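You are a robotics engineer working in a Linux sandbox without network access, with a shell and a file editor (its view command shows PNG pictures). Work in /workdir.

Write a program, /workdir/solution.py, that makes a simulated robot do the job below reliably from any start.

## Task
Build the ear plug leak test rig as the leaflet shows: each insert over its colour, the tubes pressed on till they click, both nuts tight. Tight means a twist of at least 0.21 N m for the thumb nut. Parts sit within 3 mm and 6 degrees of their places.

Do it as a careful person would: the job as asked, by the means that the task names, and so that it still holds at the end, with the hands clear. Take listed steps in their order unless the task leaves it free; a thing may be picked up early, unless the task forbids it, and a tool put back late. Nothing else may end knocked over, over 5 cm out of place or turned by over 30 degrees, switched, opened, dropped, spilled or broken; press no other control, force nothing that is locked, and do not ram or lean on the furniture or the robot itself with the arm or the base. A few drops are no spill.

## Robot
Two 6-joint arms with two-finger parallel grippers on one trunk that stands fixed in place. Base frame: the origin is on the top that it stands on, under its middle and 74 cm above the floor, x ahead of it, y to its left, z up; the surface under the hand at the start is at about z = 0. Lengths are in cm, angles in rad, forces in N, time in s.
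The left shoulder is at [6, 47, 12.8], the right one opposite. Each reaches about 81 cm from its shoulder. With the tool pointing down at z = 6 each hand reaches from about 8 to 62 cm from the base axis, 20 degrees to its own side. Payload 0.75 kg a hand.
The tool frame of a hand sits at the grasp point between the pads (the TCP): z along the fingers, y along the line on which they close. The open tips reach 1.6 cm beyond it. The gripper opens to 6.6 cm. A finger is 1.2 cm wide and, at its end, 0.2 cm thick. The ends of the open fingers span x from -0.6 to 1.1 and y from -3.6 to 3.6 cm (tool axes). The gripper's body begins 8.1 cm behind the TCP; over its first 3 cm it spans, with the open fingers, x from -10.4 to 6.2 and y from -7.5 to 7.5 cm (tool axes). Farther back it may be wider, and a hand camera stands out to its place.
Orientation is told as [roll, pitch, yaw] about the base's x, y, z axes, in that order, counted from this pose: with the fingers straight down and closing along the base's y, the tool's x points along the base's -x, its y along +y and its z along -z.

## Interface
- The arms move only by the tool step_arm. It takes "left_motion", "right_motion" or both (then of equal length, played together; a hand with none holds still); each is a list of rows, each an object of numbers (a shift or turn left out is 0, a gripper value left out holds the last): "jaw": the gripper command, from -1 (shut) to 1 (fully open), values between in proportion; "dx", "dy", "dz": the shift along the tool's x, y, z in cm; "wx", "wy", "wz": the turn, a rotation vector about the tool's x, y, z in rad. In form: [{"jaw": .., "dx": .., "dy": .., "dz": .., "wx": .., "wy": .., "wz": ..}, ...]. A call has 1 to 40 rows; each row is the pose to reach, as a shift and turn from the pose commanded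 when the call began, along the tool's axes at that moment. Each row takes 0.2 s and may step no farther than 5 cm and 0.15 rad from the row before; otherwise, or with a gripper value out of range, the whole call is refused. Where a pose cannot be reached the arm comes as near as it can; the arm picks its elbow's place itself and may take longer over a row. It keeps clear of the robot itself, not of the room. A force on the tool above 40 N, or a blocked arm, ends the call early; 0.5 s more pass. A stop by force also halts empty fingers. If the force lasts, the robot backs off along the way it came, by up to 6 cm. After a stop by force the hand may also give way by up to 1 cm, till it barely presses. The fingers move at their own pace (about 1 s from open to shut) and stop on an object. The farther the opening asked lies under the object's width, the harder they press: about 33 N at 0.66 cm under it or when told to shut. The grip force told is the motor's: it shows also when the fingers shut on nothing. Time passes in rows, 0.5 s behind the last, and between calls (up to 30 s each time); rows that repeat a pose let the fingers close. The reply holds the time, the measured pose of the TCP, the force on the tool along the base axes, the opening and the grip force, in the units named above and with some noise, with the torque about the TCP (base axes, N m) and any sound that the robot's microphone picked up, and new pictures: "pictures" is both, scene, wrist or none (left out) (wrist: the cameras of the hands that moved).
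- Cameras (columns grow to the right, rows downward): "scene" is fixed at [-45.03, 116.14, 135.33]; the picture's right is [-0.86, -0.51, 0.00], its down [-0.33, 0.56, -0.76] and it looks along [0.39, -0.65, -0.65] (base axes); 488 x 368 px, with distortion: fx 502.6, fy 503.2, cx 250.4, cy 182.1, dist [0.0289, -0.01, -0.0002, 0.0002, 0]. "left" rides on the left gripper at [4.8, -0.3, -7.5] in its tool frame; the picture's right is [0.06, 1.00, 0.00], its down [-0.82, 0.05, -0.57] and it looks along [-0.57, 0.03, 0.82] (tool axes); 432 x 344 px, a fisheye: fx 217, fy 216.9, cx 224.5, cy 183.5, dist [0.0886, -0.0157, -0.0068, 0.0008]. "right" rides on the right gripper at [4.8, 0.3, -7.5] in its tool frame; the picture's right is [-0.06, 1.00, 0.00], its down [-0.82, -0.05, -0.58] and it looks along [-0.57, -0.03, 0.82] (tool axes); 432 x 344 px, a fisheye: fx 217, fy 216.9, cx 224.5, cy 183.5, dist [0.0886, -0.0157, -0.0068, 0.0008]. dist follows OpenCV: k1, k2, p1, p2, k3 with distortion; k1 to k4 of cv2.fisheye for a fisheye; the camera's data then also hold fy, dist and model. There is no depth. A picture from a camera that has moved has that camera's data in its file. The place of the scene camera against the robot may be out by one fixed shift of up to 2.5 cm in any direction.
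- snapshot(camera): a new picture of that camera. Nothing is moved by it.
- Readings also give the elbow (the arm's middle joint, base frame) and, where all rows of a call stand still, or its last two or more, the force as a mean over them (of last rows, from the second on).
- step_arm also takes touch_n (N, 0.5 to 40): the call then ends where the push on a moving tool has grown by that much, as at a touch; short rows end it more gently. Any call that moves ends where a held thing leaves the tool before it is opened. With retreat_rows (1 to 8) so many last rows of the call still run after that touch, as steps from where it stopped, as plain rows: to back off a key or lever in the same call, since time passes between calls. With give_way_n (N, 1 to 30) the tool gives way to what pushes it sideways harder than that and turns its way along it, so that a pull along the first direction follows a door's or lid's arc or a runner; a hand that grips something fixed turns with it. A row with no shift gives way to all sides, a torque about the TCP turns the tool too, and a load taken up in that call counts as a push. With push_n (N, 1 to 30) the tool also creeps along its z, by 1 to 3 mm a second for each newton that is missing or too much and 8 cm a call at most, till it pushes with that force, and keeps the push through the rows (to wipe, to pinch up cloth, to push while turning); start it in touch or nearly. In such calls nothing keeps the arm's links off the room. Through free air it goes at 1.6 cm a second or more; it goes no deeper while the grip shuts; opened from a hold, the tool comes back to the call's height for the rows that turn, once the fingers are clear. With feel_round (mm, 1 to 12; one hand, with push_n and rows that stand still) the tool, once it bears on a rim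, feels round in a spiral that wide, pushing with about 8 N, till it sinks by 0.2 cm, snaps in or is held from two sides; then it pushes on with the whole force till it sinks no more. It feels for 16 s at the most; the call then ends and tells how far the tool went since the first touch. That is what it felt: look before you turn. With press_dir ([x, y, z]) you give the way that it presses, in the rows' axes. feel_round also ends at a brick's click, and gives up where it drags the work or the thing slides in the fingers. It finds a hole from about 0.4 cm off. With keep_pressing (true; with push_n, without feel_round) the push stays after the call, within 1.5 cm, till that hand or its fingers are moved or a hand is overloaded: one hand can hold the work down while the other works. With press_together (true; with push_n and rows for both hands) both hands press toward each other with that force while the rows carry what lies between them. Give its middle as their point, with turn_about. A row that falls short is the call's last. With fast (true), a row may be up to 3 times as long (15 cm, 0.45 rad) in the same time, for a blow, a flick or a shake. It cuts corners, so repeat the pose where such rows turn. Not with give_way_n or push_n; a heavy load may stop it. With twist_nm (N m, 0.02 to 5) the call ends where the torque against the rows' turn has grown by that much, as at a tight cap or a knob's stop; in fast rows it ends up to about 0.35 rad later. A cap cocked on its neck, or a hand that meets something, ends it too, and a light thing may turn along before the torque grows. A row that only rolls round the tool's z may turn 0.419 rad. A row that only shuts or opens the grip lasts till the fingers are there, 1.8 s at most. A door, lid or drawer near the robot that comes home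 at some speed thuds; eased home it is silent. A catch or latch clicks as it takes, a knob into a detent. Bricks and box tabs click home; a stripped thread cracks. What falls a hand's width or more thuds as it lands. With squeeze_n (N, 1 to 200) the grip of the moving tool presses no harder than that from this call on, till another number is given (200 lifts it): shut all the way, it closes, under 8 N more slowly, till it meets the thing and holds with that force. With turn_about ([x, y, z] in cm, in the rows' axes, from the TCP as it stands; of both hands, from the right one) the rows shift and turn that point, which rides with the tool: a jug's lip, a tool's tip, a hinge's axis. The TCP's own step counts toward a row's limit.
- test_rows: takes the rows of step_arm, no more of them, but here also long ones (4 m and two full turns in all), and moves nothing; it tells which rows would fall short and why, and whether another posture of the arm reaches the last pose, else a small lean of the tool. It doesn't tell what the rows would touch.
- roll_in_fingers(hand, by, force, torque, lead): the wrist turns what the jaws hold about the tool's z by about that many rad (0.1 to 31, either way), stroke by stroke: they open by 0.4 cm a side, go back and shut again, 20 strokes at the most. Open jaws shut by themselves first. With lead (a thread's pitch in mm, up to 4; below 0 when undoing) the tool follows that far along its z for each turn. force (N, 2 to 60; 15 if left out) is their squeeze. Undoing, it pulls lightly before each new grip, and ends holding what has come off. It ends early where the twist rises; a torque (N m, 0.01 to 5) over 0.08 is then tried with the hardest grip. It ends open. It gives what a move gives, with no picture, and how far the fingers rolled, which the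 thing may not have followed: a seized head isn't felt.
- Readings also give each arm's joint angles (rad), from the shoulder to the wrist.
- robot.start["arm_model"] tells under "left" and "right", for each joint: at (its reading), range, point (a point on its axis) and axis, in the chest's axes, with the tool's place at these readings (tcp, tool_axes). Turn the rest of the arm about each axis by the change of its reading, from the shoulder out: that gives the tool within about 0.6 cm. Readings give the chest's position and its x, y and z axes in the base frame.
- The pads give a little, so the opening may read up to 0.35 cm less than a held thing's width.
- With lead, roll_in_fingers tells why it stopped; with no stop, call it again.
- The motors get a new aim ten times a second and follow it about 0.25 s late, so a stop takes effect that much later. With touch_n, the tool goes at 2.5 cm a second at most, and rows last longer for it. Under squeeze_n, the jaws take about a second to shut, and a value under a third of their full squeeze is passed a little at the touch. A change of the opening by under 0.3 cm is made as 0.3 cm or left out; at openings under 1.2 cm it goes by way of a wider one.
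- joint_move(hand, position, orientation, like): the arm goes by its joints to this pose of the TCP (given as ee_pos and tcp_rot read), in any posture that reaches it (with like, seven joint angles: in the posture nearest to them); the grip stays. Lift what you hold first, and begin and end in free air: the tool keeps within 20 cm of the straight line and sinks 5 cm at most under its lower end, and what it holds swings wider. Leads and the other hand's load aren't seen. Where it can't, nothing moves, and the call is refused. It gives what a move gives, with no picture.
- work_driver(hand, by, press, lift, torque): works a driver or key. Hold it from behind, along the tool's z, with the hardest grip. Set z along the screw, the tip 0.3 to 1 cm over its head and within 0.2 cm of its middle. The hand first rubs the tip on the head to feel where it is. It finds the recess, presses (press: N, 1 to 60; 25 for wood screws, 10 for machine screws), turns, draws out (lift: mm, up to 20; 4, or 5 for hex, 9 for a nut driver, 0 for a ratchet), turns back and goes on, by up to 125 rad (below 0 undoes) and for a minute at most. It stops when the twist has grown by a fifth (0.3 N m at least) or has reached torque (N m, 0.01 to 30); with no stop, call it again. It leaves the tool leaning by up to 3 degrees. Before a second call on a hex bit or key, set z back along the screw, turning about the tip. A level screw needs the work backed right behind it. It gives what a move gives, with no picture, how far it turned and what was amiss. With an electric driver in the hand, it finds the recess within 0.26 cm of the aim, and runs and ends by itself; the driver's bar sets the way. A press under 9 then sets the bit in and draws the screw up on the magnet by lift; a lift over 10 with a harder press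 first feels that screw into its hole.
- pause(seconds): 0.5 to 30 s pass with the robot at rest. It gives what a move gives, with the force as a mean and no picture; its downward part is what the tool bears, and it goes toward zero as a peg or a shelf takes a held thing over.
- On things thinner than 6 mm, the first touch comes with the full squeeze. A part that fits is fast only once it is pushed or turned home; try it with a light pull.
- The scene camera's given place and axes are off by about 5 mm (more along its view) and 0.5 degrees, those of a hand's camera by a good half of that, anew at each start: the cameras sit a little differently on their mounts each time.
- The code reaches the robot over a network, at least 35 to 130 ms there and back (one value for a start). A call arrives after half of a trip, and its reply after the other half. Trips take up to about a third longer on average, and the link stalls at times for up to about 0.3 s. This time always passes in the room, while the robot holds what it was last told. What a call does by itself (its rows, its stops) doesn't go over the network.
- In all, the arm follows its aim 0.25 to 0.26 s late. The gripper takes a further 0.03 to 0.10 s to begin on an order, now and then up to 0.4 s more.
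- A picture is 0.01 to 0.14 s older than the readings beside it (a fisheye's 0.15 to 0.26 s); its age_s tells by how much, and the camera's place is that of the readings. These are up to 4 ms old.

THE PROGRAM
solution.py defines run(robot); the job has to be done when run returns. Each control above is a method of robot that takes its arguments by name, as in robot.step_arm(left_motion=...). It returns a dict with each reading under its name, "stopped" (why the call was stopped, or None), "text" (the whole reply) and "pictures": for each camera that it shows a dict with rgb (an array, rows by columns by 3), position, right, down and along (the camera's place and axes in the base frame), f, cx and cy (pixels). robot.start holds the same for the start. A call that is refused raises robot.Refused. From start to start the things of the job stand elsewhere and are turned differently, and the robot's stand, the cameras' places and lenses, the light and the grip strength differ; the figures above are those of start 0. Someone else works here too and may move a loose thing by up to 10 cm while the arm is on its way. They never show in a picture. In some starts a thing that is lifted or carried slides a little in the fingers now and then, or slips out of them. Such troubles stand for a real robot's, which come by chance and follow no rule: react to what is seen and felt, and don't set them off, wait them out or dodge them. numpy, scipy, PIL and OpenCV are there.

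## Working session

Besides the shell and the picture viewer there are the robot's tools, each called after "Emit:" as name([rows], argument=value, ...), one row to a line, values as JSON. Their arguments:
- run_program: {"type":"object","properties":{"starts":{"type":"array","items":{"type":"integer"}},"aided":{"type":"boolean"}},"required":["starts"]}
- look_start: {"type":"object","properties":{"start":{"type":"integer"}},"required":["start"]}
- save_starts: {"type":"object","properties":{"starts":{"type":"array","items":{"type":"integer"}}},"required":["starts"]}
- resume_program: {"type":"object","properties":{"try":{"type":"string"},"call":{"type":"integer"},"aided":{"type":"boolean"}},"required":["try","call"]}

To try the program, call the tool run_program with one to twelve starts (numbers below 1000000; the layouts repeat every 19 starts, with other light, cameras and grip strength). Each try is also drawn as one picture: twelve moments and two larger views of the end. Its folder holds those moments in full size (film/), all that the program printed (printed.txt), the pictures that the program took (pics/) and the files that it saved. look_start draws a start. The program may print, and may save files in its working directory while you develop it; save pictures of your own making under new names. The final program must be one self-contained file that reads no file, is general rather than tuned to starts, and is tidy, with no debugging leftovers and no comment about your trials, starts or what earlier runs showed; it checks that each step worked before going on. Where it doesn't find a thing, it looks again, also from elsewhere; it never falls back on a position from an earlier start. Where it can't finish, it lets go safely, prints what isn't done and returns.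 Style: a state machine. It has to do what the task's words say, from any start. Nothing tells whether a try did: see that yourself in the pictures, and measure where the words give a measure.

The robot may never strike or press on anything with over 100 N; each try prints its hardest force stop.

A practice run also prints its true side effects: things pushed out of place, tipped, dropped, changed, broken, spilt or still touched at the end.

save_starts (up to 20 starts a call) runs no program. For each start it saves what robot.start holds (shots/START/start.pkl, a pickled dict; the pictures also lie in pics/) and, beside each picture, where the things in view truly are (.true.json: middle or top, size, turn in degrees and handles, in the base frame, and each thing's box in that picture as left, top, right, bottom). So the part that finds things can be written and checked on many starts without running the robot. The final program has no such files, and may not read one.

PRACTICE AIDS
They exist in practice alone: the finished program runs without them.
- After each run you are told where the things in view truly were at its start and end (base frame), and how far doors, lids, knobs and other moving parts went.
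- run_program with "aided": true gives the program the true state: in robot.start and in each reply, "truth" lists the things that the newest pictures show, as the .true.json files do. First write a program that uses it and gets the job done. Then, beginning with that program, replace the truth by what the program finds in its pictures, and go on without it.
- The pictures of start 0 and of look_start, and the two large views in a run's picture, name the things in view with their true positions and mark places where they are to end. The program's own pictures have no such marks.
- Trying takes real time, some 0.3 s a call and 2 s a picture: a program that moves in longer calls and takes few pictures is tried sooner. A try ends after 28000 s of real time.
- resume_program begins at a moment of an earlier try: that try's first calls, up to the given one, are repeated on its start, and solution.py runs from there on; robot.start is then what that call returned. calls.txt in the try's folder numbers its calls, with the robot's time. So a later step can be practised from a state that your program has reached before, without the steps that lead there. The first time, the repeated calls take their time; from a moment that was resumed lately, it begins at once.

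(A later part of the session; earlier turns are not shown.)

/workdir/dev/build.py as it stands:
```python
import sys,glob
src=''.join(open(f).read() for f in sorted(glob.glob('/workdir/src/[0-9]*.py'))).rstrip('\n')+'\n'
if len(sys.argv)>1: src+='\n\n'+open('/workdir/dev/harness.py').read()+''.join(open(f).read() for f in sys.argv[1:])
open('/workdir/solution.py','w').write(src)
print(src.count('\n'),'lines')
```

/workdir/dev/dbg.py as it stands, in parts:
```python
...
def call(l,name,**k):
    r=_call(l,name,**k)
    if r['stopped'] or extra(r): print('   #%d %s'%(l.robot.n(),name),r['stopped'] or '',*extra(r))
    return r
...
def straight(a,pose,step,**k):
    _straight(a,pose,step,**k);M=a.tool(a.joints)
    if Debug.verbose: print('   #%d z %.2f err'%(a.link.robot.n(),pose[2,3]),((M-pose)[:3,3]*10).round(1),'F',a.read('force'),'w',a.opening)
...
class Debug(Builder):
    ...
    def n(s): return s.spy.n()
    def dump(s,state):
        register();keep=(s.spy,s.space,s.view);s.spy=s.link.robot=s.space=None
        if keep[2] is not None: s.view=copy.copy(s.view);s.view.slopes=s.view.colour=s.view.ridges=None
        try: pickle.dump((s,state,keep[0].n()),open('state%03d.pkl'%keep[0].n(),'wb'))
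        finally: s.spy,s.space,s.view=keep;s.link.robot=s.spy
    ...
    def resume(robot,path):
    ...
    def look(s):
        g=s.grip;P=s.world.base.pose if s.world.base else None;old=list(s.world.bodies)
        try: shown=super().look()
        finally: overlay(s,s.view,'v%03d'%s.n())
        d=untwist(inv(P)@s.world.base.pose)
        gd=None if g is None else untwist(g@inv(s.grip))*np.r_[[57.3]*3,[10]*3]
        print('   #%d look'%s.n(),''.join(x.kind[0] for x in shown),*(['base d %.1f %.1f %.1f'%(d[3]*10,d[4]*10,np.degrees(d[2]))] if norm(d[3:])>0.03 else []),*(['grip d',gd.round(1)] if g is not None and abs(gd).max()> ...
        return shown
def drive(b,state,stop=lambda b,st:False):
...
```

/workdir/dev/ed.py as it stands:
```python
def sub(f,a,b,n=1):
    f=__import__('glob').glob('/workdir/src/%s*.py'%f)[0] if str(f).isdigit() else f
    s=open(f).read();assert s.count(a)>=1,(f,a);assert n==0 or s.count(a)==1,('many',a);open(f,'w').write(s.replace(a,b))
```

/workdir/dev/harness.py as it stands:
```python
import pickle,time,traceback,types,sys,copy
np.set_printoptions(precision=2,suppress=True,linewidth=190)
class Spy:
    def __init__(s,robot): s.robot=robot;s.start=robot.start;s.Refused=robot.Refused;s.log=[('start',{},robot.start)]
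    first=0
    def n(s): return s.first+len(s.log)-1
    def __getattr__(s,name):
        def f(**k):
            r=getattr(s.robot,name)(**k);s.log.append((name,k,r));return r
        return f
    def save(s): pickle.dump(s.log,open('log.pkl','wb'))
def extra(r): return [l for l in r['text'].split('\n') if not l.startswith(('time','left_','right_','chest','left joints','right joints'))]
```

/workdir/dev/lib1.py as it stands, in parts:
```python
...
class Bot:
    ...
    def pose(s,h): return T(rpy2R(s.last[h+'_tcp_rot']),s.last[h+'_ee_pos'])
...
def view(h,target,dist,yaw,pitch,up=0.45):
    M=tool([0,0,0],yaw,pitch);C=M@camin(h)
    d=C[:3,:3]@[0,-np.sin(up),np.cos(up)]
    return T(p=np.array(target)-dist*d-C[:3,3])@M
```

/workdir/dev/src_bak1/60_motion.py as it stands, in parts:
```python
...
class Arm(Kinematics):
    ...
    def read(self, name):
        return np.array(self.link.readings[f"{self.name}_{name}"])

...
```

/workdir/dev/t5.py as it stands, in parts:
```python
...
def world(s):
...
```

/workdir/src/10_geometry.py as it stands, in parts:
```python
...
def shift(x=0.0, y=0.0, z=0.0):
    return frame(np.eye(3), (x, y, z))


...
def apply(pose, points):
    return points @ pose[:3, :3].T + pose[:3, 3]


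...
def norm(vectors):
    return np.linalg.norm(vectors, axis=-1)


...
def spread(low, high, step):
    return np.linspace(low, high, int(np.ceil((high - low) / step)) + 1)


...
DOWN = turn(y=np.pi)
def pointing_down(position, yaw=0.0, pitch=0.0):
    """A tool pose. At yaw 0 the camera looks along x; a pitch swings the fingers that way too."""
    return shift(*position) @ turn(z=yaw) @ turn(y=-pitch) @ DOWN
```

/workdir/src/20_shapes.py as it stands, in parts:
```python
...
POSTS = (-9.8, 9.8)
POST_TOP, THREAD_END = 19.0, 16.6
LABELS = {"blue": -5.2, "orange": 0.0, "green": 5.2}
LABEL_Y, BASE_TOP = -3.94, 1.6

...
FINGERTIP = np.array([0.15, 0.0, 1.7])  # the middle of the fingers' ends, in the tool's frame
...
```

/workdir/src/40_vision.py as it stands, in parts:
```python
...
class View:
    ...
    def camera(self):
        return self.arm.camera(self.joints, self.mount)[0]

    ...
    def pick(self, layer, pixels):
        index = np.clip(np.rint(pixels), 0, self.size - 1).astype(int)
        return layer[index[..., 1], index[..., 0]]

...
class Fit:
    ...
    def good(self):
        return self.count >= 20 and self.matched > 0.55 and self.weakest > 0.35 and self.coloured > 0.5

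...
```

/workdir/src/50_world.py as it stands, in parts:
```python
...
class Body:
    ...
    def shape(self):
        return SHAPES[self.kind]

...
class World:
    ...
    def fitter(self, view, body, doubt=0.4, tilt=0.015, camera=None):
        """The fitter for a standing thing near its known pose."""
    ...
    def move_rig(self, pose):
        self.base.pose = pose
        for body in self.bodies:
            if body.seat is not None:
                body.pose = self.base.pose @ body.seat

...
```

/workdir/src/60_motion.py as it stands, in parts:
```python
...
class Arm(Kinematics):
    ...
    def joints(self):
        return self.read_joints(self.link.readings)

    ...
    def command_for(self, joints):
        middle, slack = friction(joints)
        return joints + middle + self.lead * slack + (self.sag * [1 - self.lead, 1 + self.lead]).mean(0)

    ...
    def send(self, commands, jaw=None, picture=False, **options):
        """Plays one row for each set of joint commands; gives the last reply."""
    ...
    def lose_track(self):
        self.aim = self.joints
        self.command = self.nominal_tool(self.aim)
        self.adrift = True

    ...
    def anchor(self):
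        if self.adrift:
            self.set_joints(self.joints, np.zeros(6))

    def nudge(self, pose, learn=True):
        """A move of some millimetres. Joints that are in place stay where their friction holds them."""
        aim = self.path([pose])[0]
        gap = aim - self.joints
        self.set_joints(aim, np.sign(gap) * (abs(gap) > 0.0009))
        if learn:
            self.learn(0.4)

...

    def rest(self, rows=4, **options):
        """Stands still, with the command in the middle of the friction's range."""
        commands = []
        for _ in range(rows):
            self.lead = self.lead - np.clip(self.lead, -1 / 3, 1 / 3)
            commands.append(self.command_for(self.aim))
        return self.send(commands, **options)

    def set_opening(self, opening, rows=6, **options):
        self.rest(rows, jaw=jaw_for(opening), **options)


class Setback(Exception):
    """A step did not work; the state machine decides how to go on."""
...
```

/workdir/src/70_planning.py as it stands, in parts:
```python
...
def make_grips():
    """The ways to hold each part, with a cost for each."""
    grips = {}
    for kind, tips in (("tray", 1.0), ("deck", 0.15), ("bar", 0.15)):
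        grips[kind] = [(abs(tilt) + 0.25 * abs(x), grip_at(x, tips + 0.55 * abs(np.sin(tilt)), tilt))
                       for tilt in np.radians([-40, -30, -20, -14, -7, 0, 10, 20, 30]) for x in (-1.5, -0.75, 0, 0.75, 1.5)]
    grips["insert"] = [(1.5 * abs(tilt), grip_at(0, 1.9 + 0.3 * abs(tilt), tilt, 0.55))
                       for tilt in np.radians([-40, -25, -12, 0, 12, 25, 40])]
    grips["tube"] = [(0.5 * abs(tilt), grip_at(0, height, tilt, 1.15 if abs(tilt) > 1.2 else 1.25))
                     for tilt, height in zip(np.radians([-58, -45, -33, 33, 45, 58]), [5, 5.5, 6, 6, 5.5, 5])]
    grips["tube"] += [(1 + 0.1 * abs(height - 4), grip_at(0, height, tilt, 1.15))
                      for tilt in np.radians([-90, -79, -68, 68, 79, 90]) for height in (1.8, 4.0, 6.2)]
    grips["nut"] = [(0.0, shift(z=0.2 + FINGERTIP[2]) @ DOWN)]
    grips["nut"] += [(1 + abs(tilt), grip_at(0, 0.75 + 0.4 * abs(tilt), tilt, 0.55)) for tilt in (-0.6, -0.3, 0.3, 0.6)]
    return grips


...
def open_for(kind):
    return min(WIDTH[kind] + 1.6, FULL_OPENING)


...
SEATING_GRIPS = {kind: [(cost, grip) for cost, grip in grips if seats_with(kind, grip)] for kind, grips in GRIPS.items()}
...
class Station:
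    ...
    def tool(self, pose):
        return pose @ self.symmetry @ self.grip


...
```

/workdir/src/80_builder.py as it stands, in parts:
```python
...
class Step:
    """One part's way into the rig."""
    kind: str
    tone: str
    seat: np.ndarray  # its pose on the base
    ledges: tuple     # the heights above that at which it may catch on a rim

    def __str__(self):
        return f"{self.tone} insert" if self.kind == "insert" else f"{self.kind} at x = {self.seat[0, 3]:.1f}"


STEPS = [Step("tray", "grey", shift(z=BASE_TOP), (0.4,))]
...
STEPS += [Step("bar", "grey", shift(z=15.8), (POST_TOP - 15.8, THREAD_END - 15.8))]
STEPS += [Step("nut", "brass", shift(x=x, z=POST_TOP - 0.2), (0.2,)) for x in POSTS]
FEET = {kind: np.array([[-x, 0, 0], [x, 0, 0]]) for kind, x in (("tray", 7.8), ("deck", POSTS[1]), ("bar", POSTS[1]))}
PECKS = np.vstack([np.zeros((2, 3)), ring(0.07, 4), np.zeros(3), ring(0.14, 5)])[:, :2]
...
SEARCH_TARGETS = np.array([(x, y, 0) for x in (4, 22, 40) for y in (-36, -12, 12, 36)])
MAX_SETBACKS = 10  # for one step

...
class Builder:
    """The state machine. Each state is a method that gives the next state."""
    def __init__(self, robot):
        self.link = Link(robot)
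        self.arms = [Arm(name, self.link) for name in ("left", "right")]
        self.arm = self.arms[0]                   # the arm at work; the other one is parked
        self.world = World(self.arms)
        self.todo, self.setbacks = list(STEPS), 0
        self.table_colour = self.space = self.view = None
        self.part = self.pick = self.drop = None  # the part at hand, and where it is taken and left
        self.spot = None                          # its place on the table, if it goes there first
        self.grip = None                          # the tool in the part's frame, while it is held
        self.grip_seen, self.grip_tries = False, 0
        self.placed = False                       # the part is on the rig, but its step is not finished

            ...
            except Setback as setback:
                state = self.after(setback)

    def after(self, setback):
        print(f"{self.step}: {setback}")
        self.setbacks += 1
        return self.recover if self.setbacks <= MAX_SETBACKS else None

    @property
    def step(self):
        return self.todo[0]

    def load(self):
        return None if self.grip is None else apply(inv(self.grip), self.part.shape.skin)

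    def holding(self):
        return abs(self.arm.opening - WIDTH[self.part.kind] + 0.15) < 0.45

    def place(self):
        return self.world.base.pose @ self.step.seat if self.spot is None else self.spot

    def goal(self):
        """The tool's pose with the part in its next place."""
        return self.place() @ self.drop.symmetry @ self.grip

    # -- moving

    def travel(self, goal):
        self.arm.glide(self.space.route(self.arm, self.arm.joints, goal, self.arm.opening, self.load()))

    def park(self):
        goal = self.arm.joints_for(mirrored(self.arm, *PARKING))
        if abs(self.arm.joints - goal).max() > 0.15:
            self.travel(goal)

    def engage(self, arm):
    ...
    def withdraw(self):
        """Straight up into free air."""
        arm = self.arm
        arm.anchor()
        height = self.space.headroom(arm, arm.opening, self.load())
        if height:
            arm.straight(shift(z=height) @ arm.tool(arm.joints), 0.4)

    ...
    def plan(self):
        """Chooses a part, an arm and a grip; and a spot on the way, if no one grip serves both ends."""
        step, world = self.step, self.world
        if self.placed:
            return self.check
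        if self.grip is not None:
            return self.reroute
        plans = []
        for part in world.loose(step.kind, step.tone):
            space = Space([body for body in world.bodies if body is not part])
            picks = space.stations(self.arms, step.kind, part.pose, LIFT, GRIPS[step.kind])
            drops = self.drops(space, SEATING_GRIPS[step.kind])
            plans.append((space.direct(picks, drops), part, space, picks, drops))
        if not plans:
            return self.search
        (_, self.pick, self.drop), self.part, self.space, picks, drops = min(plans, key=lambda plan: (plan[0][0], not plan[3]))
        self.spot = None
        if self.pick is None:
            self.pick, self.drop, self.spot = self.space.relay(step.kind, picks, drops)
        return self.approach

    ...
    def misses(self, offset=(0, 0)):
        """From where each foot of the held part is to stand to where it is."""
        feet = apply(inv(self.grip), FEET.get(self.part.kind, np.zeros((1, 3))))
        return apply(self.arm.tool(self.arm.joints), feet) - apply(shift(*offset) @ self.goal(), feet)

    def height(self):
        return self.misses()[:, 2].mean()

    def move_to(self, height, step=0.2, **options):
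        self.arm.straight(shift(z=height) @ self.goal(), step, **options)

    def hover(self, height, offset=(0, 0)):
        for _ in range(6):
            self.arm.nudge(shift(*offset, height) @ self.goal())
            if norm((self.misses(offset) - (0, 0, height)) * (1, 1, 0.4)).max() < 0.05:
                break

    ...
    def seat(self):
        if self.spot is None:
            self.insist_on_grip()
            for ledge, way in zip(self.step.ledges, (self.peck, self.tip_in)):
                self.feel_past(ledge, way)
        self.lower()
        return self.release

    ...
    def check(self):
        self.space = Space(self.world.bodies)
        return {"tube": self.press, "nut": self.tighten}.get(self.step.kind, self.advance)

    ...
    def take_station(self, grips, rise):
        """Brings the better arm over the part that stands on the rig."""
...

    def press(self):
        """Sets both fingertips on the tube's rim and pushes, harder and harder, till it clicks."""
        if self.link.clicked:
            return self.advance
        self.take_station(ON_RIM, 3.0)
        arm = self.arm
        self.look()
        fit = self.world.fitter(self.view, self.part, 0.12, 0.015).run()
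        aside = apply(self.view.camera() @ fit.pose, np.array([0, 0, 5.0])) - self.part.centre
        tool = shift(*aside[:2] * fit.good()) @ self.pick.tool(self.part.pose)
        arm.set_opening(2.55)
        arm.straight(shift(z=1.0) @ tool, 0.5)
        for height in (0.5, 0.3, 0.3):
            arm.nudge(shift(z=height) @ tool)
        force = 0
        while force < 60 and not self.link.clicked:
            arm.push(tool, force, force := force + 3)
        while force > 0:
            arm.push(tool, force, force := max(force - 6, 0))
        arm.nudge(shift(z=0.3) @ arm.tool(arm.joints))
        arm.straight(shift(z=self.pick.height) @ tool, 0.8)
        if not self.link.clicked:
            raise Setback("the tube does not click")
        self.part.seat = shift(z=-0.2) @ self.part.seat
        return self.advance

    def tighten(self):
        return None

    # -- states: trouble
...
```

View /workdir/dev/m.png

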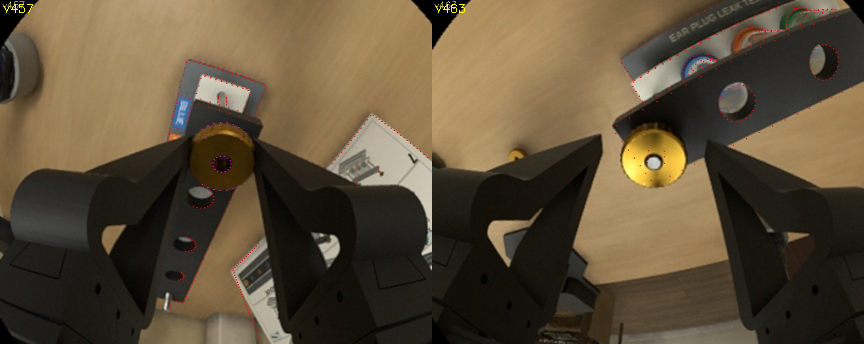

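```bash
cd /workdir && cat > dev/e5.py <<'EOF'
def run(robot):
    b,st=Debug.resume(robot,'/workdir/runs/035_start19/state448.pkl');a=b.arm
    def show(tag): print(tag,'#%d'%b.n(),'t %.0f'%b.link.readings['time'],(b.misses()*10).round(1),'F',a.read('force'),'T',a.read('torque'),'w',a.opening,'j6 %.2f'%a.joints[5])
    try:
        b.move_to(0.8,0.6);b.hover(0.4);show('hover')
        for h in np.arange(0.1,-2.0,-0.2):
            a.nudge(shift(z=h)@b.goal(),learn=h>0.2);show('down %.2f'%h)
            if b.height()>h+0.35: break
        b.look();show('look')
        b.dump('seat')
    except Exception: print(traceback.format_exc()[-900:])
    b.spy.save()
EOF
python dev/build.py dev/dbg.py dev/e5.py
```

```text
1763 lines
```

Emit:
resume_program(try="035_start19", call=448)

```text
start 19: the program ran to its end; ended at 1115 s after 13 calls; force stops 0; side effects: leak nut1 is still touched; picture: runs/037_start19/film.png
truly, at the start (base frame, cm): leak rig base middle [32.3, -1.0, 9.5], turned -80.0 degrees; drip tray middle [17.8, 3.5, 1.3], turned -78.0 degrees; deck plate middle [35.0, 16.0, 0.5], turned 0.0 degrees; canal insert middle [6.1, -7.5, 2.2], turned -169.0 degrees; canal insert middle [27.0, -17.4, 2.2], turned -14.0 degrees; canal insert middle [36.4, 26.8, 2.2], turned -58.0 degrees; clamp bar middle [41.6, -35.2, 0.6], turned 74.0 degrees; water tube middle [45.5, 7.4, 1.5], turned 37.0 degrees; water tube middle [45.1, -2.0, 1.5], turned -97.0 degrees; water tube middle [17.5, -37.2, 1.5], turned 165.0 degrees; thumb nut middle [29.2, 24.5, 0.8], turned 117.0 degrees; thumb nut middle [12.8, 17.3, 0.8], turned -146.0 degrees; teal swim shirt middle [33.3, 62.0, 3.0], its own corners (two of the hem, then the upper outer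 ends) [[25.6, 64.1, 0.2], [32.2, 59.1, 0.5], [32.1, 53.4, 0.1], [27.8, 70.9, 0.1]], the middle of its top edge [43.2, 59.5, 0.9], 18% lying open
truly, at the end (base frame, cm): leak rig base middle [32.3, -1.0, 9.5], turned -80.0 degrees; drip tray middle [32.2, -1.1, 2.9], turned -80.0 degrees; deck plate middle [32.2, -1.0, 6.1], turned 100.0 degrees; canal insert middle [31.3, 4.1, 7.8], turned 162.0 degrees; canal insert middle [32.2, -1.0, 7.8], turned -1.0 degrees; canal insert middle [33.2, -6.1, 7.8], turned -98.0 degrees; clamp bar middle [32.2, -1.0, 16.4], turned 100.0 degrees; water tube middle [32.2, -1.0, 11.8], turned -65.0 degrees; water tube middle [33.2, -6.1, 11.8], turned -168.0 degrees; water tube middle [31.3, 4.1, 11.8], turned -139.0 degrees; thumb nut middle [29.8, 32.0, 0.8], turned 114.0 degrees; thumb nut middle [30.5, 8.7, 18.5], turned -128.0 degrees; leak rig leaflet middle [60.4, -4.0, 13.3], turned -90.0 degrees
hover #450 t 1105 [[ 0.3 -0.3  4.4]] F [ 5.8 -9.1  2.7] T [0.18 0.03 0.04] w 2.85 j6 -0.12
down 0.10 #451 t 1106 [[0.4 0.2 0.9]] F [ 5.8 -9.1  2.9] T [ 0.15  0.14 -0.01] w 2.85 j6 -0.12
down -0.10 #452 t 1106 [[ 0.5 -0.6 -1.6]] F [ 0.9 -3.6  2.8] T [0.13 0.09 0.03] w 2.85 j6 -0.12
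down -0.30 #453 t 1107 [[ 0.3 -0.4 -3.8]] F [ 5.3 -8.7  1. ] T [ 0.11  0.05 -0.01] w 2.85 j6 -0.12
down -0.50 #454 t 1108 [[ 0.4 -0.6 -4.2]] F [ 6.2 -9.7  3.8] T [0.15 0.09 0.  ] w 2.85 j6 -0.12
down -0.70 #455 t 1109 [[ 0.8 -0.5 -6.2]] F [  7.  -10.1   3.6] T [0.07 0.13 0.01] w 2.85 j6 -0.12
down -0.90 #456 t 1110 [[ 0.3 -0.4 -8.9]] F [  6.  -10.1   3. ] T [0.14 0.07 0.05] w 2.85 j6 -0.12
down -1.10 #457 t 1110 [[  0.1  -0.4 -11.7]] F [ 2.4 -5.1  4.8] T [ 0.12  0.11 -0.03] w 2.85 j6 -0.12
down -1.30 #458 t 1111 [[  0.   -0.4 -11.8]] F [ 3.5 -6.9 10.6] T [ 0.21  0.26 -0.03] w 2.85 j6 -0.12
down -1.50 #459 t 1112 [[  0.1  -0.5 -11.7]] F [ 1.3 -3.7 17.2] T [0.2  0.22 0.05] w 2.85 j6 -0.12
down -1.70 #460 t 1113 [[  0.   -0.5 -11.8]] F [ 2.6 -3.4 17.3] T [ 0.22  0.23 -0.01] w 2.85 j6 -0.12
   #461 look bl miss [[0.37, -0.78, -1.19]] Fz 0.3
look #461 t 1114 [[  0.4  -0.8 -11.9]] F [-0.3 -0.1  0.3] T [-0.05  0.04  0.03] w 2.85 j6 -0.12
```

```bash
cd /workdir && cat > dev/e5.py <<'EOF'
def run(robot):
    b,st=Debug.resume(robot,'/workdir/runs/037_start19/state461.pkl');a=b.arm
    def show(tag): print(tag,'#%d'%b.n(),'t %.0f/%.0f'%(b.link.readings['time'],time.time()-b.t0),(b.misses()*10).round(1),'F',a.read('force'),'T',a.read('torque'),'w',a.opening,'j6 %.2f'%a.joints[5])
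    try:
        for k in range(4):
            r=b.link.call('roll_in_fingers',hand=a.name,by=20,lead=1.25,force=15,torque=0.3)
            show('roll')
            if r['fingers rolled']<10: break
        a.lose_track();a.anchor();a.set_opening(5);b.grip=None;b.look()
    except Exception: print(traceback.format_exc()[-900:])
    b.spy.save()
EOF
python dev/build.py dev/dbg.py dev/e5.py
```

```text
1762 lines
```

Emit:
resume_program(try="037_start19", call=461)

```text
start 19: the program ran to its end; ended at 1180 s after 4 calls; force stops 0; side effects: none; picture: runs/038_start19/film.png
truly, at the start (base frame, cm): leak rig base middle [32.3, -1.0, 9.5], turned -80.0 degrees; drip tray middle [17.8, 3.5, 1.3], turned -78.0 degrees; deck plate middle [35.0, 16.0, 0.5], turned 0.0 degrees; canal insert middle [6.1, -7.5, 2.2], turned -169.0 degrees; canal insert middle [27.0, -17.4, 2.2], turned -14.0 degrees; canal insert middle [36.4, 26.8, 2.2], turned -58.0 degrees; clamp bar middle [41.6, -35.2, 0.6], turned 74.0 degrees; water tube middle [45.5, 7.4, 1.5], turned 37.0 degrees; water tube middle [45.1, -2.0, 1.5], turned -97.0 degrees; water tube middle [17.5, -37.2, 1.5], turned 165.0 degrees; thumb nut middle [29.2, 24.5, 0.8], turned 117.0 degrees; thumb nut middle [12.8, 17.3, 0.8], turned -146.0 degrees; teal swim shirt middle [33.3, 62.0, 3.0], its own corners (two of the hem, then the upper outer ends) [[25.6, 64.1, 0.2], [32.2, 59.1, 0.5], [32.1, 53.4, 0.1], [27.8, 70.9, 0.1]], the middle of its top edge [43.2, 59.5, 0.9], 18% lying open
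truly, at the end (base frame, cm): leak rig base middle [32.4, -1.0, 9.5], turned -80.0 degrees; drip tray middle [32.3, -1.1, 2.9], turned -80.0 degrees; deck plate middle [32.4, -1.0, 6.1], turned 100.0 degrees; canal insert middle [31.5, 4.1, 7.8], turned 161.0 degrees; canal insert middle [32.4, -1.0, 7.8], turned -2.0 degrees; canal insert middle [33.2, -6.1, 7.8], turned -98.0 degrees; clamp bar middle [32.4, -1.0, 16.4], turned 100.0 degrees; water tube middle [32.4, -1.0, 11.8], turned -66.0 degrees; water tube middle [33.2, -6.1, 11.8], turned -169.0 degrees; water tube middle [31.5, 4.1, 11.8], turned -139.0 degrees; thumb nut middle [29.8, 32.0, 0.8], turned 114.0 degrees; thumb nut middle [30.8, 8.7, 18.4], turned -47.0 degrees; leak rig leaflet middle [60.4, -4.0, 13.3], turned -90.0 degrees
   #462 roll_in_fingers  fingers rolled: 5.131 strokes: 4
roll #462 t 1176/59 [[ 3.3 -2.  -3.7]] F [-0.3  0.6 -0.3] T [0.14 0.07 0.02] w 6.57 j6 -2.56
   #465 look b
```

```bash
cd /workdir
cat > dev/e5.py <<'EOF'
def run(robot):
    b,st=Debug.resume(robot,'/workdir/runs/037_start19/state461.pkl');a=b.arm
    post=(b.world.base.pose@b.step.seat)[:3,3]
    def off(): return (apply(a.tool(a.joints),np.array([0,0,1.7]))-post*(1,1,0))*(10,10,1)
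    def show(tag): print(tag,'#%d'%b.n(),'t %.0f/%.0f'%(b.link.readings['time'],time.time()-b.t0),off().round(2),'F',a.read('force'),'Tz',a.read('torque')[2],'w',a.opening,a.read('grasp_force'),'j6 %.3f'%a.joints[5])
    def spin(to,speed,**k):
        j0=a.aim.copy();n=int(np.ceil(abs(to-j0[5])/speed));C=[]
        for q in np.linspace(j0[5],to,n+1)[1:]:
            a.aim=np.r_[j0[:5],q];C.append(a.command_for(a.aim))
        try: a.send(C,**k)
        except Setback as e: print(e);return False
        return True
    def centre(z):
        for _ in range(4):
            o=off()
            if norm((o-(0,0,z))*(1,1,5))<0.6: break
            T=a.tool(a.joints);yaw=np.arctan2(-T[1,0],-T[0,0])
            a.nudge(pointing_down((*post[:2],z+1.7),yaw))
    try:
        a.aim=a.joints;a.lead=np.zeros(6);show('start');z=18.15;total=0
        for k in range(10):
            a.set_opening(4.0,3);spin(2.6,0.4);centre(z);a.aim=a.joints;show('back')
            a.set_opening(0,5,squeeze_n=12)
            ok=spin(-2.6,0.3,twist_nm=0.1);total+=2.6-a.joints[5];show('turned %.1f'%total);z=max(z-0.1,17.4)
            if not ok: break
        b.dump('seat')
    except Exception: print(traceback.format_exc()[-900:])
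    b.spy.save()
EOF
python dev/build.py dev/dbg.py dev/e5.py
```

```text
1779 lines
```

Emit:
resume_program(try="037_start19", call=461)

```text
start 19: the program ran to its end; ended at 1236 s after 57 calls; force stops 0; side effects: leak nut1 is still touched; picture: runs/039_start19/film.png
truly, at the start (base frame, cm): leak rig base middle [32.3, -1.0, 9.5], turned -80.0 degrees; drip tray middle [17.8, 3.5, 1.3], turned -78.0 degrees; deck plate middle [35.0, 16.0, 0.5], turned 0.0 degrees; canal insert middle [6.1, -7.5, 2.2], turned -169.0 degrees; canal insert middle [27.0, -17.4, 2.2], turned -14.0 degrees; canal insert middle [36.4, 26.8, 2.2], turned -58.0 degrees; clamp bar middle [41.6, -35.2, 0.6], turned 74.0 degrees; water tube middle [45.5, 7.4, 1.5], turned 37.0 degrees; water tube middle [45.1, -2.0, 1.5], turned -97.0 degrees; water tube middle [17.5, -37.2, 1.5], turned 165.0 degrees; thumb nut middle [29.2, 24.5, 0.8], turned 117.0 degrees; thumb nut middle [12.8, 17.3, 0.8], turned -146.0 degrees; teal swim shirt middle [33.3, 62.0, 3.0], its own corners (two of the hem, then the upper outer ends) [[25.6, 64.1, 0.2], [32.2, 59.1, 0.5], [32.1, 53.4, 0.1], [27.8, 70.9, 0.1]], the middle of its top edge [43.2, 59.5, 0.9], 18% lying open
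truly, at the end (base frame, cm): leak rig base middle [32.6, -0.5, 9.5], turned -82.0 degrees; drip tray middle [32.6, -0.6, 2.9], turned -82.0 degrees; deck plate middle [32.6, -0.5, 6.1], turned 98.0 degrees; canal insert middle [31.9, 4.6, 7.8], turned 160.0 degrees; canal insert middle [32.6, -0.5, 7.8], turned -3.0 degrees; canal insert middle [33.3, -5.7, 7.8], turned -99.0 degrees; clamp bar middle [32.7, -0.5, 16.9], turned 98.0 degrees; water tube middle [32.6, -0.5, 11.8], turned -67.0 degrees; water tube middle [33.4, -5.7, 11.8], turned -170.0 degrees; water tube middle [31.9, 4.6, 11.8], turned -141.0 degrees; thumb nut middle [29.8, 32.0, 0.8], turned 114.0 degrees; thumb nut middle [31.3, 9.2, 17.6], turned 150.0 degrees; leak rig leaflet middle [60.4, -4.0, 13.3], turned -90.0 degrees
start #461 t 1114/1 [ 0.01 -0.41 17.86] F [-0.3 -0.1  0.3] Tz 0.03 w 2.85 32.9 j6 -0.117
back #467 t 1122/7 [-0.15 -0.03 18.05] F [-4.2  7.4 -2.8] Tz 0.0 w 3.95 0.1 j6 2.587
turned 5.2 #469 t 1128/19 [ 0.12  0.47 18.  ] F [ 0.1 -0.8  1.1] Tz 0.09 w 2.81 10.1 j6 -2.590
back #471 t 1132/23 [ 0.35  0.21 18.06] F [ 2.3 -3.4  0.9] Tz 0.02 w 4.03 0.1 j6 2.583
turned 10.4 #473 t 1139/36 [ 3.02  0.15 18.02] F [ 5.3 -6.1 -0.1] Tz 0.05 w 2.81 9.9 j6 -2.588
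back #477 t 1145/40 [-0.02 -0.36 17.98] F [-1.   4.2 -3.5] Tz -0.05 w 4.03 0.1 j6 2.592
turned 15.6 #479 t 1151/50 [ 2.3   0.18 17.96] F [ 2.4 -2.4  0. ] Tz 0.06 w 2.81 9.9 j6 -2.595
back #482 t 1156/55 [ 0.21 -0.14 17.88] F [ 3.4 -4.5  2.6] Tz 0.01 w 4.03 0.1 j6 2.588
turned 20.8 #484 t 1162/66 [-0.89  0.35 17.84] F [-1.  -1.6 -0.3] Tz 0.06 w 2.81 9.5 j6 -2.594
back #489 t 1169/71 [ 0.04 -0.2  17.71] F [-4.   6.7 -4.1] Tz 0.02 w 4.03 0.0 j6 2.577
turned 26.0 #491 t 1175/84 [ 0.26 -0.31 17.68] F [ 1.4 -1.4 -0.2] Tz 0.08 w 2.81 9.4 j6 -2.594
back #494 t 1180/88 [ 0.46  0.3  17.61] F [ 5.1 -8.6  2.8] Tz 0.0 w 4.03 0.1 j6 2.588
turned 31.2 #496 t 1188/107 [ 1.44  1.09 17.56] F [ 0.5 -1.5 -0.8] Tz 0.02 w 2.81 9.6 j6 -2.595
back #499 t 1194/112 [ 0.35 -0.22 17.55] F [ 2.  -2.6  1.1] Tz 0.04 w 4.03 0.1 j6 2.590
turned 36.3 #501 t 1200/125 [ 0.96 -0.19 17.51] F [ 1.9 -4.1  0.2] Tz 0.08 w 2.81 9.8 j6 -2.593
back #503 t 1204/128 [ 0.46 -0.17 17.51] F [ 0.9  0.2 -1.5] Tz 0.01 w 4.03 0.0 j6 2.584
turned 41.5 #505 t 1212/145 [ 0.73  0.48 17.54] F [-0.5  2.7 -3.5] Tz 0.06 w 2.81 9.9 j6 -2.592
back #508 t 1218/149 [-0.23  0.28 17.39] F [ 1.  -1.2  1.7] Tz 0.02 w 4.03 0.1 j6 2.584
turned 46.7 #510 t 1223/160 [-0.39  0.9  17.29] F [ 2.5 -3.9  0.8] Tz 0.08 w 2.81 9.9 j6 -2.591
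back #516 t 1231/165 [-0.16 -0.95 17.51] F [ 2.3 -3.9  2.6] Tz 0.0 w 4.03 0.0 j6 2.575
   #518 step_arm stopped in row 4 (left hand): the held thing left the tool; the commanded pose is now the measured one stopped in row 4 (left hand): the held thing left the tool; the commanded pose is now the measured one
the arm has stopped (stopped in row 4 (left hand): the held thing left the tool; the commanded pose is now the measured one)
turned 47.8 #518 t 1236/174 [-7.69 -2.91 17.6 ] F [-1.6 -1.7  7. ] Tz 0.02 w 1.29 2.6 j6 1.505
```

```bash
cd /workdir
python - <<'EOF'
exec(open('/workdir/dev/ed.py').read())
sub(20,'''POST_TOP, THREAD_END = 19.0, 16.6
''','''POST_TOP, THREAD_END = 19.0, 16.6
NUT_START, NUT_END, LEAD = 17.75, 17.0, 0.125 / (2 * np.pi)  # where the thread takes the nut, the bar's top, cm per rad
''')
sub(80,'''    ledges: tuple     # the heights above that at which it may catch on a rim
''','''    ledges: tuple     # the heights above that at which it may catch on a rim
    torque: float = 0  # for a nut that is on its post already: how tight it is to be made, in N m
''')
sub(80,'''STEPS += [Step("nut", "brass", shift(x=x, z=POST_TOP - 0.2), (0.2,)) for x in POSTS]
''','''STEPS += [Step("nut", "brass", shift(x=x, z=NUT_START), (POST_TOP - NUT_START,)) for x in POSTS]
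STEPS += [Step("nut", "brass", shift(x=x, z=NUT_END), (), torque) for x, torque in zip(POSTS[::-1] * 2, (0.12, 0.32, 0.32, 0.32))]
''')
sub(70,'''shift(z=0.2 + FINGERTIP[2]) @ DOWN)]''','''shift(z=0.4 + FINGERTIP[2]) @ DOWN)]''')
sub(80,'''        if self.placed:
            return self.check
''','''        if step.torque:
            return self.tighten
        if self.placed:
            return self.check
''')
sub(80,'''{"tube": self.press, "nut": self.tighten}''','''{"tube": self.press, "nut": self.run_down}''')
sub(80,'''        arm = self.arm
        self.look()
        fit = self.world.fitter(self.view, self.part, 0.12, 0.015).run()
        aside = apply(self.view.camera() @ fit.pose, np.array([0, 0, 5.0])) - self.part.centre
        tool = shift(*aside[:2] * fit.good()) @ self.pick.tool(self.part.pose)
''','''        arm, tool = self.arm, self.pick.tool(self.sight_part(0.12))
''')
sub(80,'''    def press(self):''','''    def sight_part(self, doubt):
        """Looks at the part on the rig; gives its pose, shifted to where the picture has it."""
        self.look()
        fit = self.world.fitter(self.view, self.part, doubt).run()
        aside = apply(self.view.camera() @ fit.pose, self.part.shape.skin.mean(0)) - self.part.centre
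        return shift(*aside[:2] * fit.good()) @ self.part.pose

    def press(self):''')
sub(80,'''    def tighten(self):
        return None
''','''    def regrip_nut(self, squeeze):
        """Opens the fingers, winds the wrist back, centres the hand on the nut and shuts them again."""
        arm = self.arm
        arm.set_opening(open_for("nut"), 3)
        arm.spin(-arm.spun - STROKE / 2, 0.4)
        pose, tool = self.sight_part(0.2), arm.tool(arm.joints)
        tool = pointing_down(pose[:3, 3] + (0, 0, self.pick.grip[2, 3]), np.arctan2(-tool[1, 0], -tool[0, 0]))
        if norm((tool - arm.tool(arm.joints))[:3, 3]) > 0.5:
            arm.straight(tool, 0.3)
        for _ in range(5):
            if norm((tool - arm.tool(arm.joints))[:3, 3] * (1, 1, 0.5)) > 0.05:
                arm.nudge(tool)
        arm.aim = arm.joints
        arm.set_opening(0, 6, squeeze_n=squeeze)
        if not self.holding():
            arm.set_opening(open_for("nut"))
            raise Setback("the fingers did not close on the nut")

    def turn_nut(self, angle, speed, torque):
        """Turns the nut in the fingers down its thread; tells whether it met the torque."""
        before = self.arm.spun
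        met = self.arm.spin(angle, speed, twist_nm=torque)
        self.part.seat = shift(z=-LEAD * (self.arm.spun - before)) @ self.part.seat
        self.world.move_rig(self.world.base.pose)
        return met

    def leave_nut(self):
        self.arm.anchor()
        self.arm.set_opening(open_for("nut"), squeeze_n=200)
        self.withdraw()

    def run_down(self):
        """Spins the nut down to just above the bar: one nut that pressed on it alone would tip it."""
        self.take_station(SEATING_GRIPS["nut"], 1.5)
        while (left := (self.part.seat[2, 3] - NUT_END - 0.04) / LEAD) > 0.3:
            self.regrip_nut(12)
            if self.turn_nut(min(left, STROKE), 0.3, 0.1):
                break
        self.leave_nut()
        return self.advance

    def tighten(self):
        return None
''')
sub(80,'''MAX_SETBACKS''','''STROKE = 5.0       # of the wrist, on a nut
MAX_SETBACKS''',n=0)
s=open('src/80_builder.py').read().replace('''<= STROKE = 5.0       # of the wrist, on a nut
MAX_SETBACKS''','<= MAX_SETBACKS');open('src/80_builder.py','w').write(s)
sub(60,'''    def rest(self''','''    @property
    def spun(self):
        """How far the wrist is turned about the tool's z."""
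        return -self.side * self.joints[5]

    def spin(self, angle, speed, **options):
        """Turns the wrist alone about the tool's z, by speed rad a row; tells whether a twist stopped it."""
        step = np.array([0, 0, 0, 0, 0, -self.side * angle])
        aims = self.aim + np.outer(spread(0, abs(angle) + 1e-6, speed)[1:] / (abs(angle) + 1e-6), step)
        self.aim = aims[-1]
        try:
            self.send([self.command_for(aim) for aim in aims], **options)
        except Setback as setback:
            if "twist" not in str(setback):
                raise
            self.anchor()
            return True
        return False

    def rest(self''')
EOF
grep -n "STROKE" src/80_builder.py
cat > dev/e4.py <<'EOF'
_tn=Builder.turn_nut
def tn(b,*a):
    m=_tn(b,*a);print('   turned',np.round(a,2),m,'z %.3f'%b.part.seat[2,3],'Tz',b.arm.read('torque')[2],'F',b.arm.read('force'),'off',((b.arm.tool(b.arm.joints)[:2,3]-b.part.centre[:2])*10).round(1));return m
Builder.turn_nut=tn
def run(robot):
    b,st=Debug.resume(robot,'/workdir/runs/035_start19/state433.pkl');b.todo=STEPS[-6:]
    drive(b,b.plan,lambda b,st:st.__name__=='tighten')
EOF
python dev/build.py dev/dbg.py dev/e4.py
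```

```text
30:STROKE = 5.0       # of the wrist, on a nut
436:        arm.spin(-arm.spun - STROKE / 2, 0.4)
468:            if self.turn_nut(min(left, STROKE), 0.3, 0.1):
1827 lines
```

Emit:
resume_program(try="035_start19", call=433)

```text
start 19: the program ran to its end; ended at 1732 s after 362 calls; force stops 0; side effects: none; picture: runs/040_start19/film.png
truly, at the start (base frame, cm): leak rig base middle [32.3, -1.0, 9.5], turned -80.0 degrees; drip tray middle [17.8, 3.5, 1.3], turned -78.0 degrees; deck plate middle [35.0, 16.0, 0.5], turned 0.0 degrees; canal insert middle [6.1, -7.5, 2.2], turned -169.0 degrees; canal insert middle [27.0, -17.4, 2.2], turned -14.0 degrees; canal insert middle [36.4, 26.8, 2.2], turned -58.0 degrees; clamp bar middle [41.6, -35.2, 0.6], turned 74.0 degrees; water tube middle [45.5, 7.4, 1.5], turned 37.0 degrees; water tube middle [45.1, -2.0, 1.5], turned -97.0 degrees; water tube middle [17.5, -37.2, 1.5], turned 165.0 degrees; thumb nut middle [29.2, 24.5, 0.8], turned 117.0 degrees; thumb nut middle [12.8, 17.3, 0.8], turned -146.0 degrees; teal swim shirt middle [33.3, 62.0, 3.0], its own corners (two of the hem, then the upper outer ends) [[25.6, 64.1, 0.2], [32.2, 59.1, 0.5], [32.1, 53.4, 0.1], [27.8, 70.9, 0.1]], the middle of its top edge [43.2, 59.5, 0.9], 18% lying open
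truly, at the end (base frame, cm): leak rig base middle [32.5, -1.1, 9.5], turned -78.0 degrees; drip tray middle [32.4, -1.3, 2.9], turned -78.0 degrees; deck plate middle [32.4, -1.1, 6.1], turned 102.0 degrees; canal insert middle [31.3, 3.9, 7.8], turned 164.0 degrees; canal insert middle [32.4, -1.1, 7.8], turned 0.0 degrees; canal insert middle [33.5, -6.2, 7.8], turned -96.0 degrees; clamp bar middle [32.5, -1.2, 16.4], turned 102.0 degrees; water tube middle [32.4, -1.1, 11.8], turned -63.0 degrees; water tube middle [33.5, -6.2, 11.8], turned -167.0 degrees; water tube middle [31.3, 3.9, 11.8], turned -137.0 degrees; thumb nut middle [34.5, -10.7, 17.8], turned 167.0 degrees; thumb nut middle [30.4, 8.5, 17.8], turned -27.0 degrees; leak rig leaflet middle [60.4, -4.0, 13.3], turned -90.0 degrees; teal swim shirt middle [33.3, 62.0, 3.0], its own corners (two of the hem, then the upper outer ends) [[25.6, 64.1, 0.2], [32.2, 59.1, 0.5], [32.1, 53.4, 0.1], [27.8, 70.9, 0.1]], the middle of its top edge [43.2, 59.5, 0.9], 18% lying open
.4
   #648 look bl miss [[0.7, -1.75, 1.2]] Fz -0.6
SETBACK nut at x = 9.8: the part does not go in
#648 t1453/423 recover nut at x = 9.8
   #650 look bl miss [[0.41, -0.82, 3.41]] Fz 1.2
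#650 t1458/429 plan nut at x = 9.8
#650 t1458/429 reroute nut at x = 9.8
    right [13.95  6.24  0.75] cost 0.5 0.5 tilt 5 h 5.5 5.5 [ 20. -22.]
#650 t1458/432 carry nut at x = 9.8
   #652 look b miss [[0.36, 1.99, 5.57]] Fz 0.5
#652 t1467/442 seat nut at x = 9.8
#658 t1485/458 release nut at x = 9.8
   #661 look bn
#661 t1491/463 plan nut at x = 9.8
    right [ 19.98 -22.09   0.75] cost 0.5 1.0 tilt -0 h 5.5 3.75 
#661 t1491/465 approach nut at x = 9.8
   #664 look bn
#664 t1499/470 grasp nut at x = 9.8
   #672 look b grip d [-0.1 -1.5 -0.   1.7 -0.3 -0.6]
#672 t1518/487 carry nut at x = 9.8
   #674 look bl miss [[2.79, 2.03, 3.34]] Fz -1.1
   #676 look bl miss [[-0.89, 0.12, 3.87]] Fz -4.9
#676 t1530/500 seat nut at x = 9.8
   #682 look bl miss [[0.14, -0.18, 1.21]] Fz 4.9
   #689 look bl miss [[0.02, -0.06, 1.23]] Fz 9.1
   #695 look bl miss [[0.47, 0.24, 1.22]] Fz 7.0
   #705 look bl miss [[-0.82, -0.07, 1.22]] Fz -0.2
   #711 look bl miss [[-1.1, 0.04, 1.23]] Fz -0.8
   #716 look bl miss [[-0.12, -0.87, 1.2]] Fz 4.3
   #721 look bl miss [[-0.05, 0.27, 1.22]] Fz 3.4
   #727 look bl miss [[0.95, 0.25, 1.26]] Fz 1.0
   #733 look bl miss [[0.16, 1.69, 1.01]] Fz -0.8
#735 t1597/620 release nut at x = 9.8
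   #738 look bl
#738 t1603/626 plan nut at x = 9.8
#738 t1603/626 check nut at x = 9.8
#738 t1603/626 run_down nut at x = 9.8
   #742 look b
   turned [5.  0.3 0.1] False z 17.651 Tz 0.04 F [-0.1  0.  -0.1] off [1.5 4.1]
   #753 look b base d -0.7 0.9 2.0
   turned [5.  0.3 0.1] False z 17.551 Tz 0.06 F [ 1.3  3.  -0.1] off [-1.7  1.4]
   #761 look b base d 0.3 0.1 0.1
   turned [5.  0.3 0.1] False z 17.452 Tz 0.04 F [0.3 1.6 0.4] off [-2.   1.1]
   #767 look b base d 0.4 -0.0 -0.1
   turned [5.  0.3 0.1] False z 17.353 Tz 0.09 F [-2.4 -0.8 -0.7] off [-1.   2.1]
   #773 look b base d 0.2 0.3 -0.0
   turned [5.  0.3 0.1] False z 17.253 Tz 0.03 F [1.  1.9 0.6] off [-1.   0.7]
   #779 look b base d -0.2 0.2 -0.0
   turned [5.  0.3 0.1] False z 17.154 Tz 0.08 F [-1.2 -1.8 -1.7] off [-0.8 -1.7]
   #785 look b
   turned [5.  0.3 0.1] False z 17.055 Tz 0.05 F [-2.5 -3.4 -3.6] off [-0.7 -2.6]
   #791 look b base d 0.5 0.2 -0.0
   turned [0.75 0.3  0.1 ] False z 17.040 Tz 0.02 F [3.3 3.5 3.2] off [-0.8 -1.3]
#795 t1732/784 advance nut at x = 9.8
#795 t1732/784 plan nut at x = 9.8
```

```bash
cd /workdir && head -120 runs/040_start19/printed.txt
```

```text
#433 t1061/1 plan nut at x = -9.8
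    left [12.91 17.21  0.75] cost 0.5 1.0 tilt -0 h 5.5 3.75 
#433 t1061/2 approach nut at x = -9.8
   #436 look bn
#436 t1070/7 grasp nut at x = -9.8
   #444 look  grip d [ 0.1 -0.4 -0.1  0.8  0.1 -0.3]
#444 t1090/20 carry nut at x = -9.8
   #446 look bl
   #448 look bl miss [[0.34, -0.01, 3.82]] Fz -4.9
#448 t1102/31 seat nut at x = -9.8
   #456 look bl grip d [-0.4 -1.   0.   0.1 -0.1  0.3] miss [[0.74, -0.95, 0.9]] Fz -5.6
#457 t1114/47 release nut at x = -9.8
   #460 look l
#460 t1120/52 plan nut at x = -9.8
#460 t1120/52 check nut at x = -9.8
#460 t1120/53 run_down nut at x = -9.8
   #464 look bl
   turned [5.  0.3 0.1] False z 17.651 Tz 0.05 F [0.3 0.4 0. ] off [-0.3  1. ]
   #472 look bl
   turned [5.  0.3 0.1] False z 17.552 Tz 0.02 F [ 1.6 -2.2 -1.1] off [ 2.2 -1.7]
   #482 look bl
   turned [5.  0.3 0.1] False z 17.453 Tz 0.01 F [ 1.7 -1.9  0.5] off [-1.6 -0.2]
   #489 look bl
   turned [5.  0.3 0.1] False z 17.353 Tz 0.08 F [-0.3  1.   0.6] off [-2.1  0.4]
   #497 look bl
   turned [5.  0.3 0.1] False z 17.254 Tz 0.02 F [ 1.2 -1.5  1.3] off [-1.   2.1]
   #503 look bl
   turned [5.  0.3 0.1] False z 17.155 Tz 0.09 F [ 0.7 -1.  -0.3] off [-0.2 -0.2]
   #513 look bl
   turned [5.  0.3 0.1] False z 17.056 Tz 0.04 F [-2.7  4.3 -1.1] off [-3.2  2. ]
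   #519 look bl
   turned [0.78 0.3  0.1 ] False z 17.040 Tz 0.07 F [ 2.  -4.4  2.1] off [-2.3  1.8]
#528 t1254/197 advance nut at x = -9.8
#528 t1254/197 plan nut at x = 9.8
#528 t1254/197 search nut at x = 9.8
#528 t1254/199 plan nut at x = 9.8
    left [29.97 31.93  0.75] cost 0.5 0.5 tilt -0 h 5.5 5.5 [14.  6.]
#528 t1254/205 approach nut at x = 9.8
   #531 look n base d 0.5 0.2 -0.1
#531 t1270/213 grasp nut at x = 9.8
   #539 look  grip d [-0.3 -1.8 -0.4  1.8  0.5 -1.5]
#539 t1290/225 carry nut at x = 9.8
   #541 look b base d 0.1 -0.3 -0.1 miss [[0.72, 0.91, 5.25]] Fz -2.4
#541 t1298/232 seat nut at x = 9.8
#547 t1312/242 release nut at x = 9.8
   #550 look bn base d 0.3 -0.4 -0.1
#550 t1319/246 plan nut at x = 9.8
    right [13.96  6.24  0.75] cost 0.5 1.0 tilt -0 h 5.5 3.75 
#550 t1319/248 approach nut at x = 9.8
   #554 look bn
#554 t1337/257 grasp nut at x = 9.8
   #562 look b grip d [-0.  -2.2 -0.   2.9 -1.5  1.5]
#562 t1357/270 carry nut at x = 9.8
   #564 look bl grip d [ 0.1  1.1 -0.  -0.2 -0.  -0. ] miss [[2.66, 3.09, 4.11]] Fz -2.4
   #566 look bl miss [[-0.45, -0.89, 3.57]] Fz -2.2
#566 t1368/281 seat nut at x = 9.8
   #574 look bl miss [[0.01, 0.41, 1.22]] Fz 8.4
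   #581 look bl miss [[0.75, 0.33, 1.18]] Fz 3.9
   #587 look bl miss [[0.91, 0.04, 1.18]] Fz 0.5
   #597 look bl miss [[0.13, 0.48, 1.2]] Fz -2.4
   #603 look bl miss [[-0.7, -0.05, 1.19]] Fz -1.0
   #608 look bl miss [[0.34, -0.17, 1.16]] Fz 7.8
   #613 look bl miss [[0.23, -0.09, 1.17]] Fz -1.8
   #621 look bl miss [[1.25, 0.44, 1.22]] Fz 6.8
   #627 look bl miss [[-0.12, 1.41, 1.19]] Fz 0.3
   #637 look bl miss [[-0.65, 0.02, 1.18]] Fz 0.0
   #642 look bl miss [[-1.19, -0.82, 1.22]] Fz 2.4
   #648 look bl miss [[0.7, -1.75, 1.2]] Fz -0.6
SETBACK nut at x = 9.8: the part does not go in
#648 t1453/423 recover nut at x = 9.8
   #650 look bl miss [[0.41, -0.82, 3.41]] Fz 1.2
#650 t1458/429 plan nut at x = 9.8
#650 t1458/429 reroute nut at x = 9.8
    right [13.95  6.24  0.75] cost 0.5 0.5 tilt 5 h 5.5 5.5 [ 20. -22.]
#650 t1458/432 carry nut at x = 9.8
   #652 look b miss [[0.36, 1.99, 5.57]] Fz 0.5
#652 t1467/442 seat nut at x = 9.8
#658 t1485/458 release nut at x = 9.8
   #661 look bn
#661 t1491/463 plan nut at x = 9.8
    right [ 19.98 -22.09   0.75] cost 0.5 1.0 tilt -0 h 5.5 3.75 
#661 t1491/465 approach nut at x = 9.8
   #664 look bn
#664 t1499/470 grasp nut at x = 9.8
   #672 look b grip d [-0.1 -1.5 -0.   1.7 -0.3 -0.6]
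#672 t1518/487 carry nut at x = 9.8
   #674 look bl miss [[2.79, 2.03, 3.34]] Fz -1.1
   #676 look bl miss [[-0.89, 0.12, 3.87]] Fz -4.9
#676 t1530/500 seat nut at x = 9.8
   #682 look bl miss [[0.14, -0.18, 1.21]] Fz 4.9
   #689 look bl miss [[0.02, -0.06, 1.23]] Fz 9.1
   #695 look bl miss [[0.47, 0.24, 1.22]] Fz 7.0
   #705 look bl miss [[-0.82, -0.07, 1.22]] Fz -0.2
   #711 look bl miss [[-1.1, 0.04, 1.23]] Fz -0.8
   #716 look bl miss [[-0.12, -0.87, 1.2]] Fz 4.3
   #721 look bl miss [[-0.05, 0.27, 1.22]] Fz 3.4
   #727 look bl miss [[0.95, 0.25, 1.26]] Fz 1.0
   #733 look bl miss [[0.16, 1.69, 1.01]] Fz -0.8
#735 t1597/620 release nut at x = 9.8
   #738 look bl
#738 t1603/626 plan nut at x = 9.8
#738 t1603/626 check nut at x = 9.8
#738 t1603/626 run_down nut at x = 9.8
   #742 look b
   turned [5.  0.3 0.1] False z 17.651 Tz 0.04 F [-0.1  0.  -0.1] off [1.5 4.1]
   #753 look b base d -0.7 0.9 2.0
   turned [5.  0.3 0.1] False z 17.551 Tz 0.06 F [ 1.3  3.  -0.1] off [-1.7  1.4]
   #761 look b base d 0.3 0.1 0.1
   turned [5.  0.3 0.1] False z 17.452 Tz 0.04 F [0.3 1.6 0.4] off [-2.   1.1]
   #767 look b base d 0.4 -0.0 -0.1
   turned [5.  0.3 0.1] False z 17.353 Tz 0.09 F [-2.4 -0.8 -0.7] off [-1.   2.1]
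   #773 look b base d 0.2 0.3 -0.0
   turned [5.  0.3 0.1] False z 17.253 Tz 0.03 F [1.  1.9 0.6] off [-1.   0.7]
   #779 look b base d -0.2 0.2 -0.0
   turned [5.  0.3 0.1] False z 17.154 Tz 0.08 F [-1.2 -1.8 -1.7] off [-0.8 -1.7]
   #785 look b
   turned [5.  0.3 0.1] False z 17.055 Tz 0.05 F [-2.5 -3.4 -3.6] off [-0.7 -2.6]
   #791 look b base d 0.5 0.2 -0.0
   turned [0.75 0.3  0.1 ] False z 17.040 Tz 0.02 F [3.3 3.5 3.2] off [-0.8 -1.3]
#795 t1732/784 advance nut at x = 9.8
```

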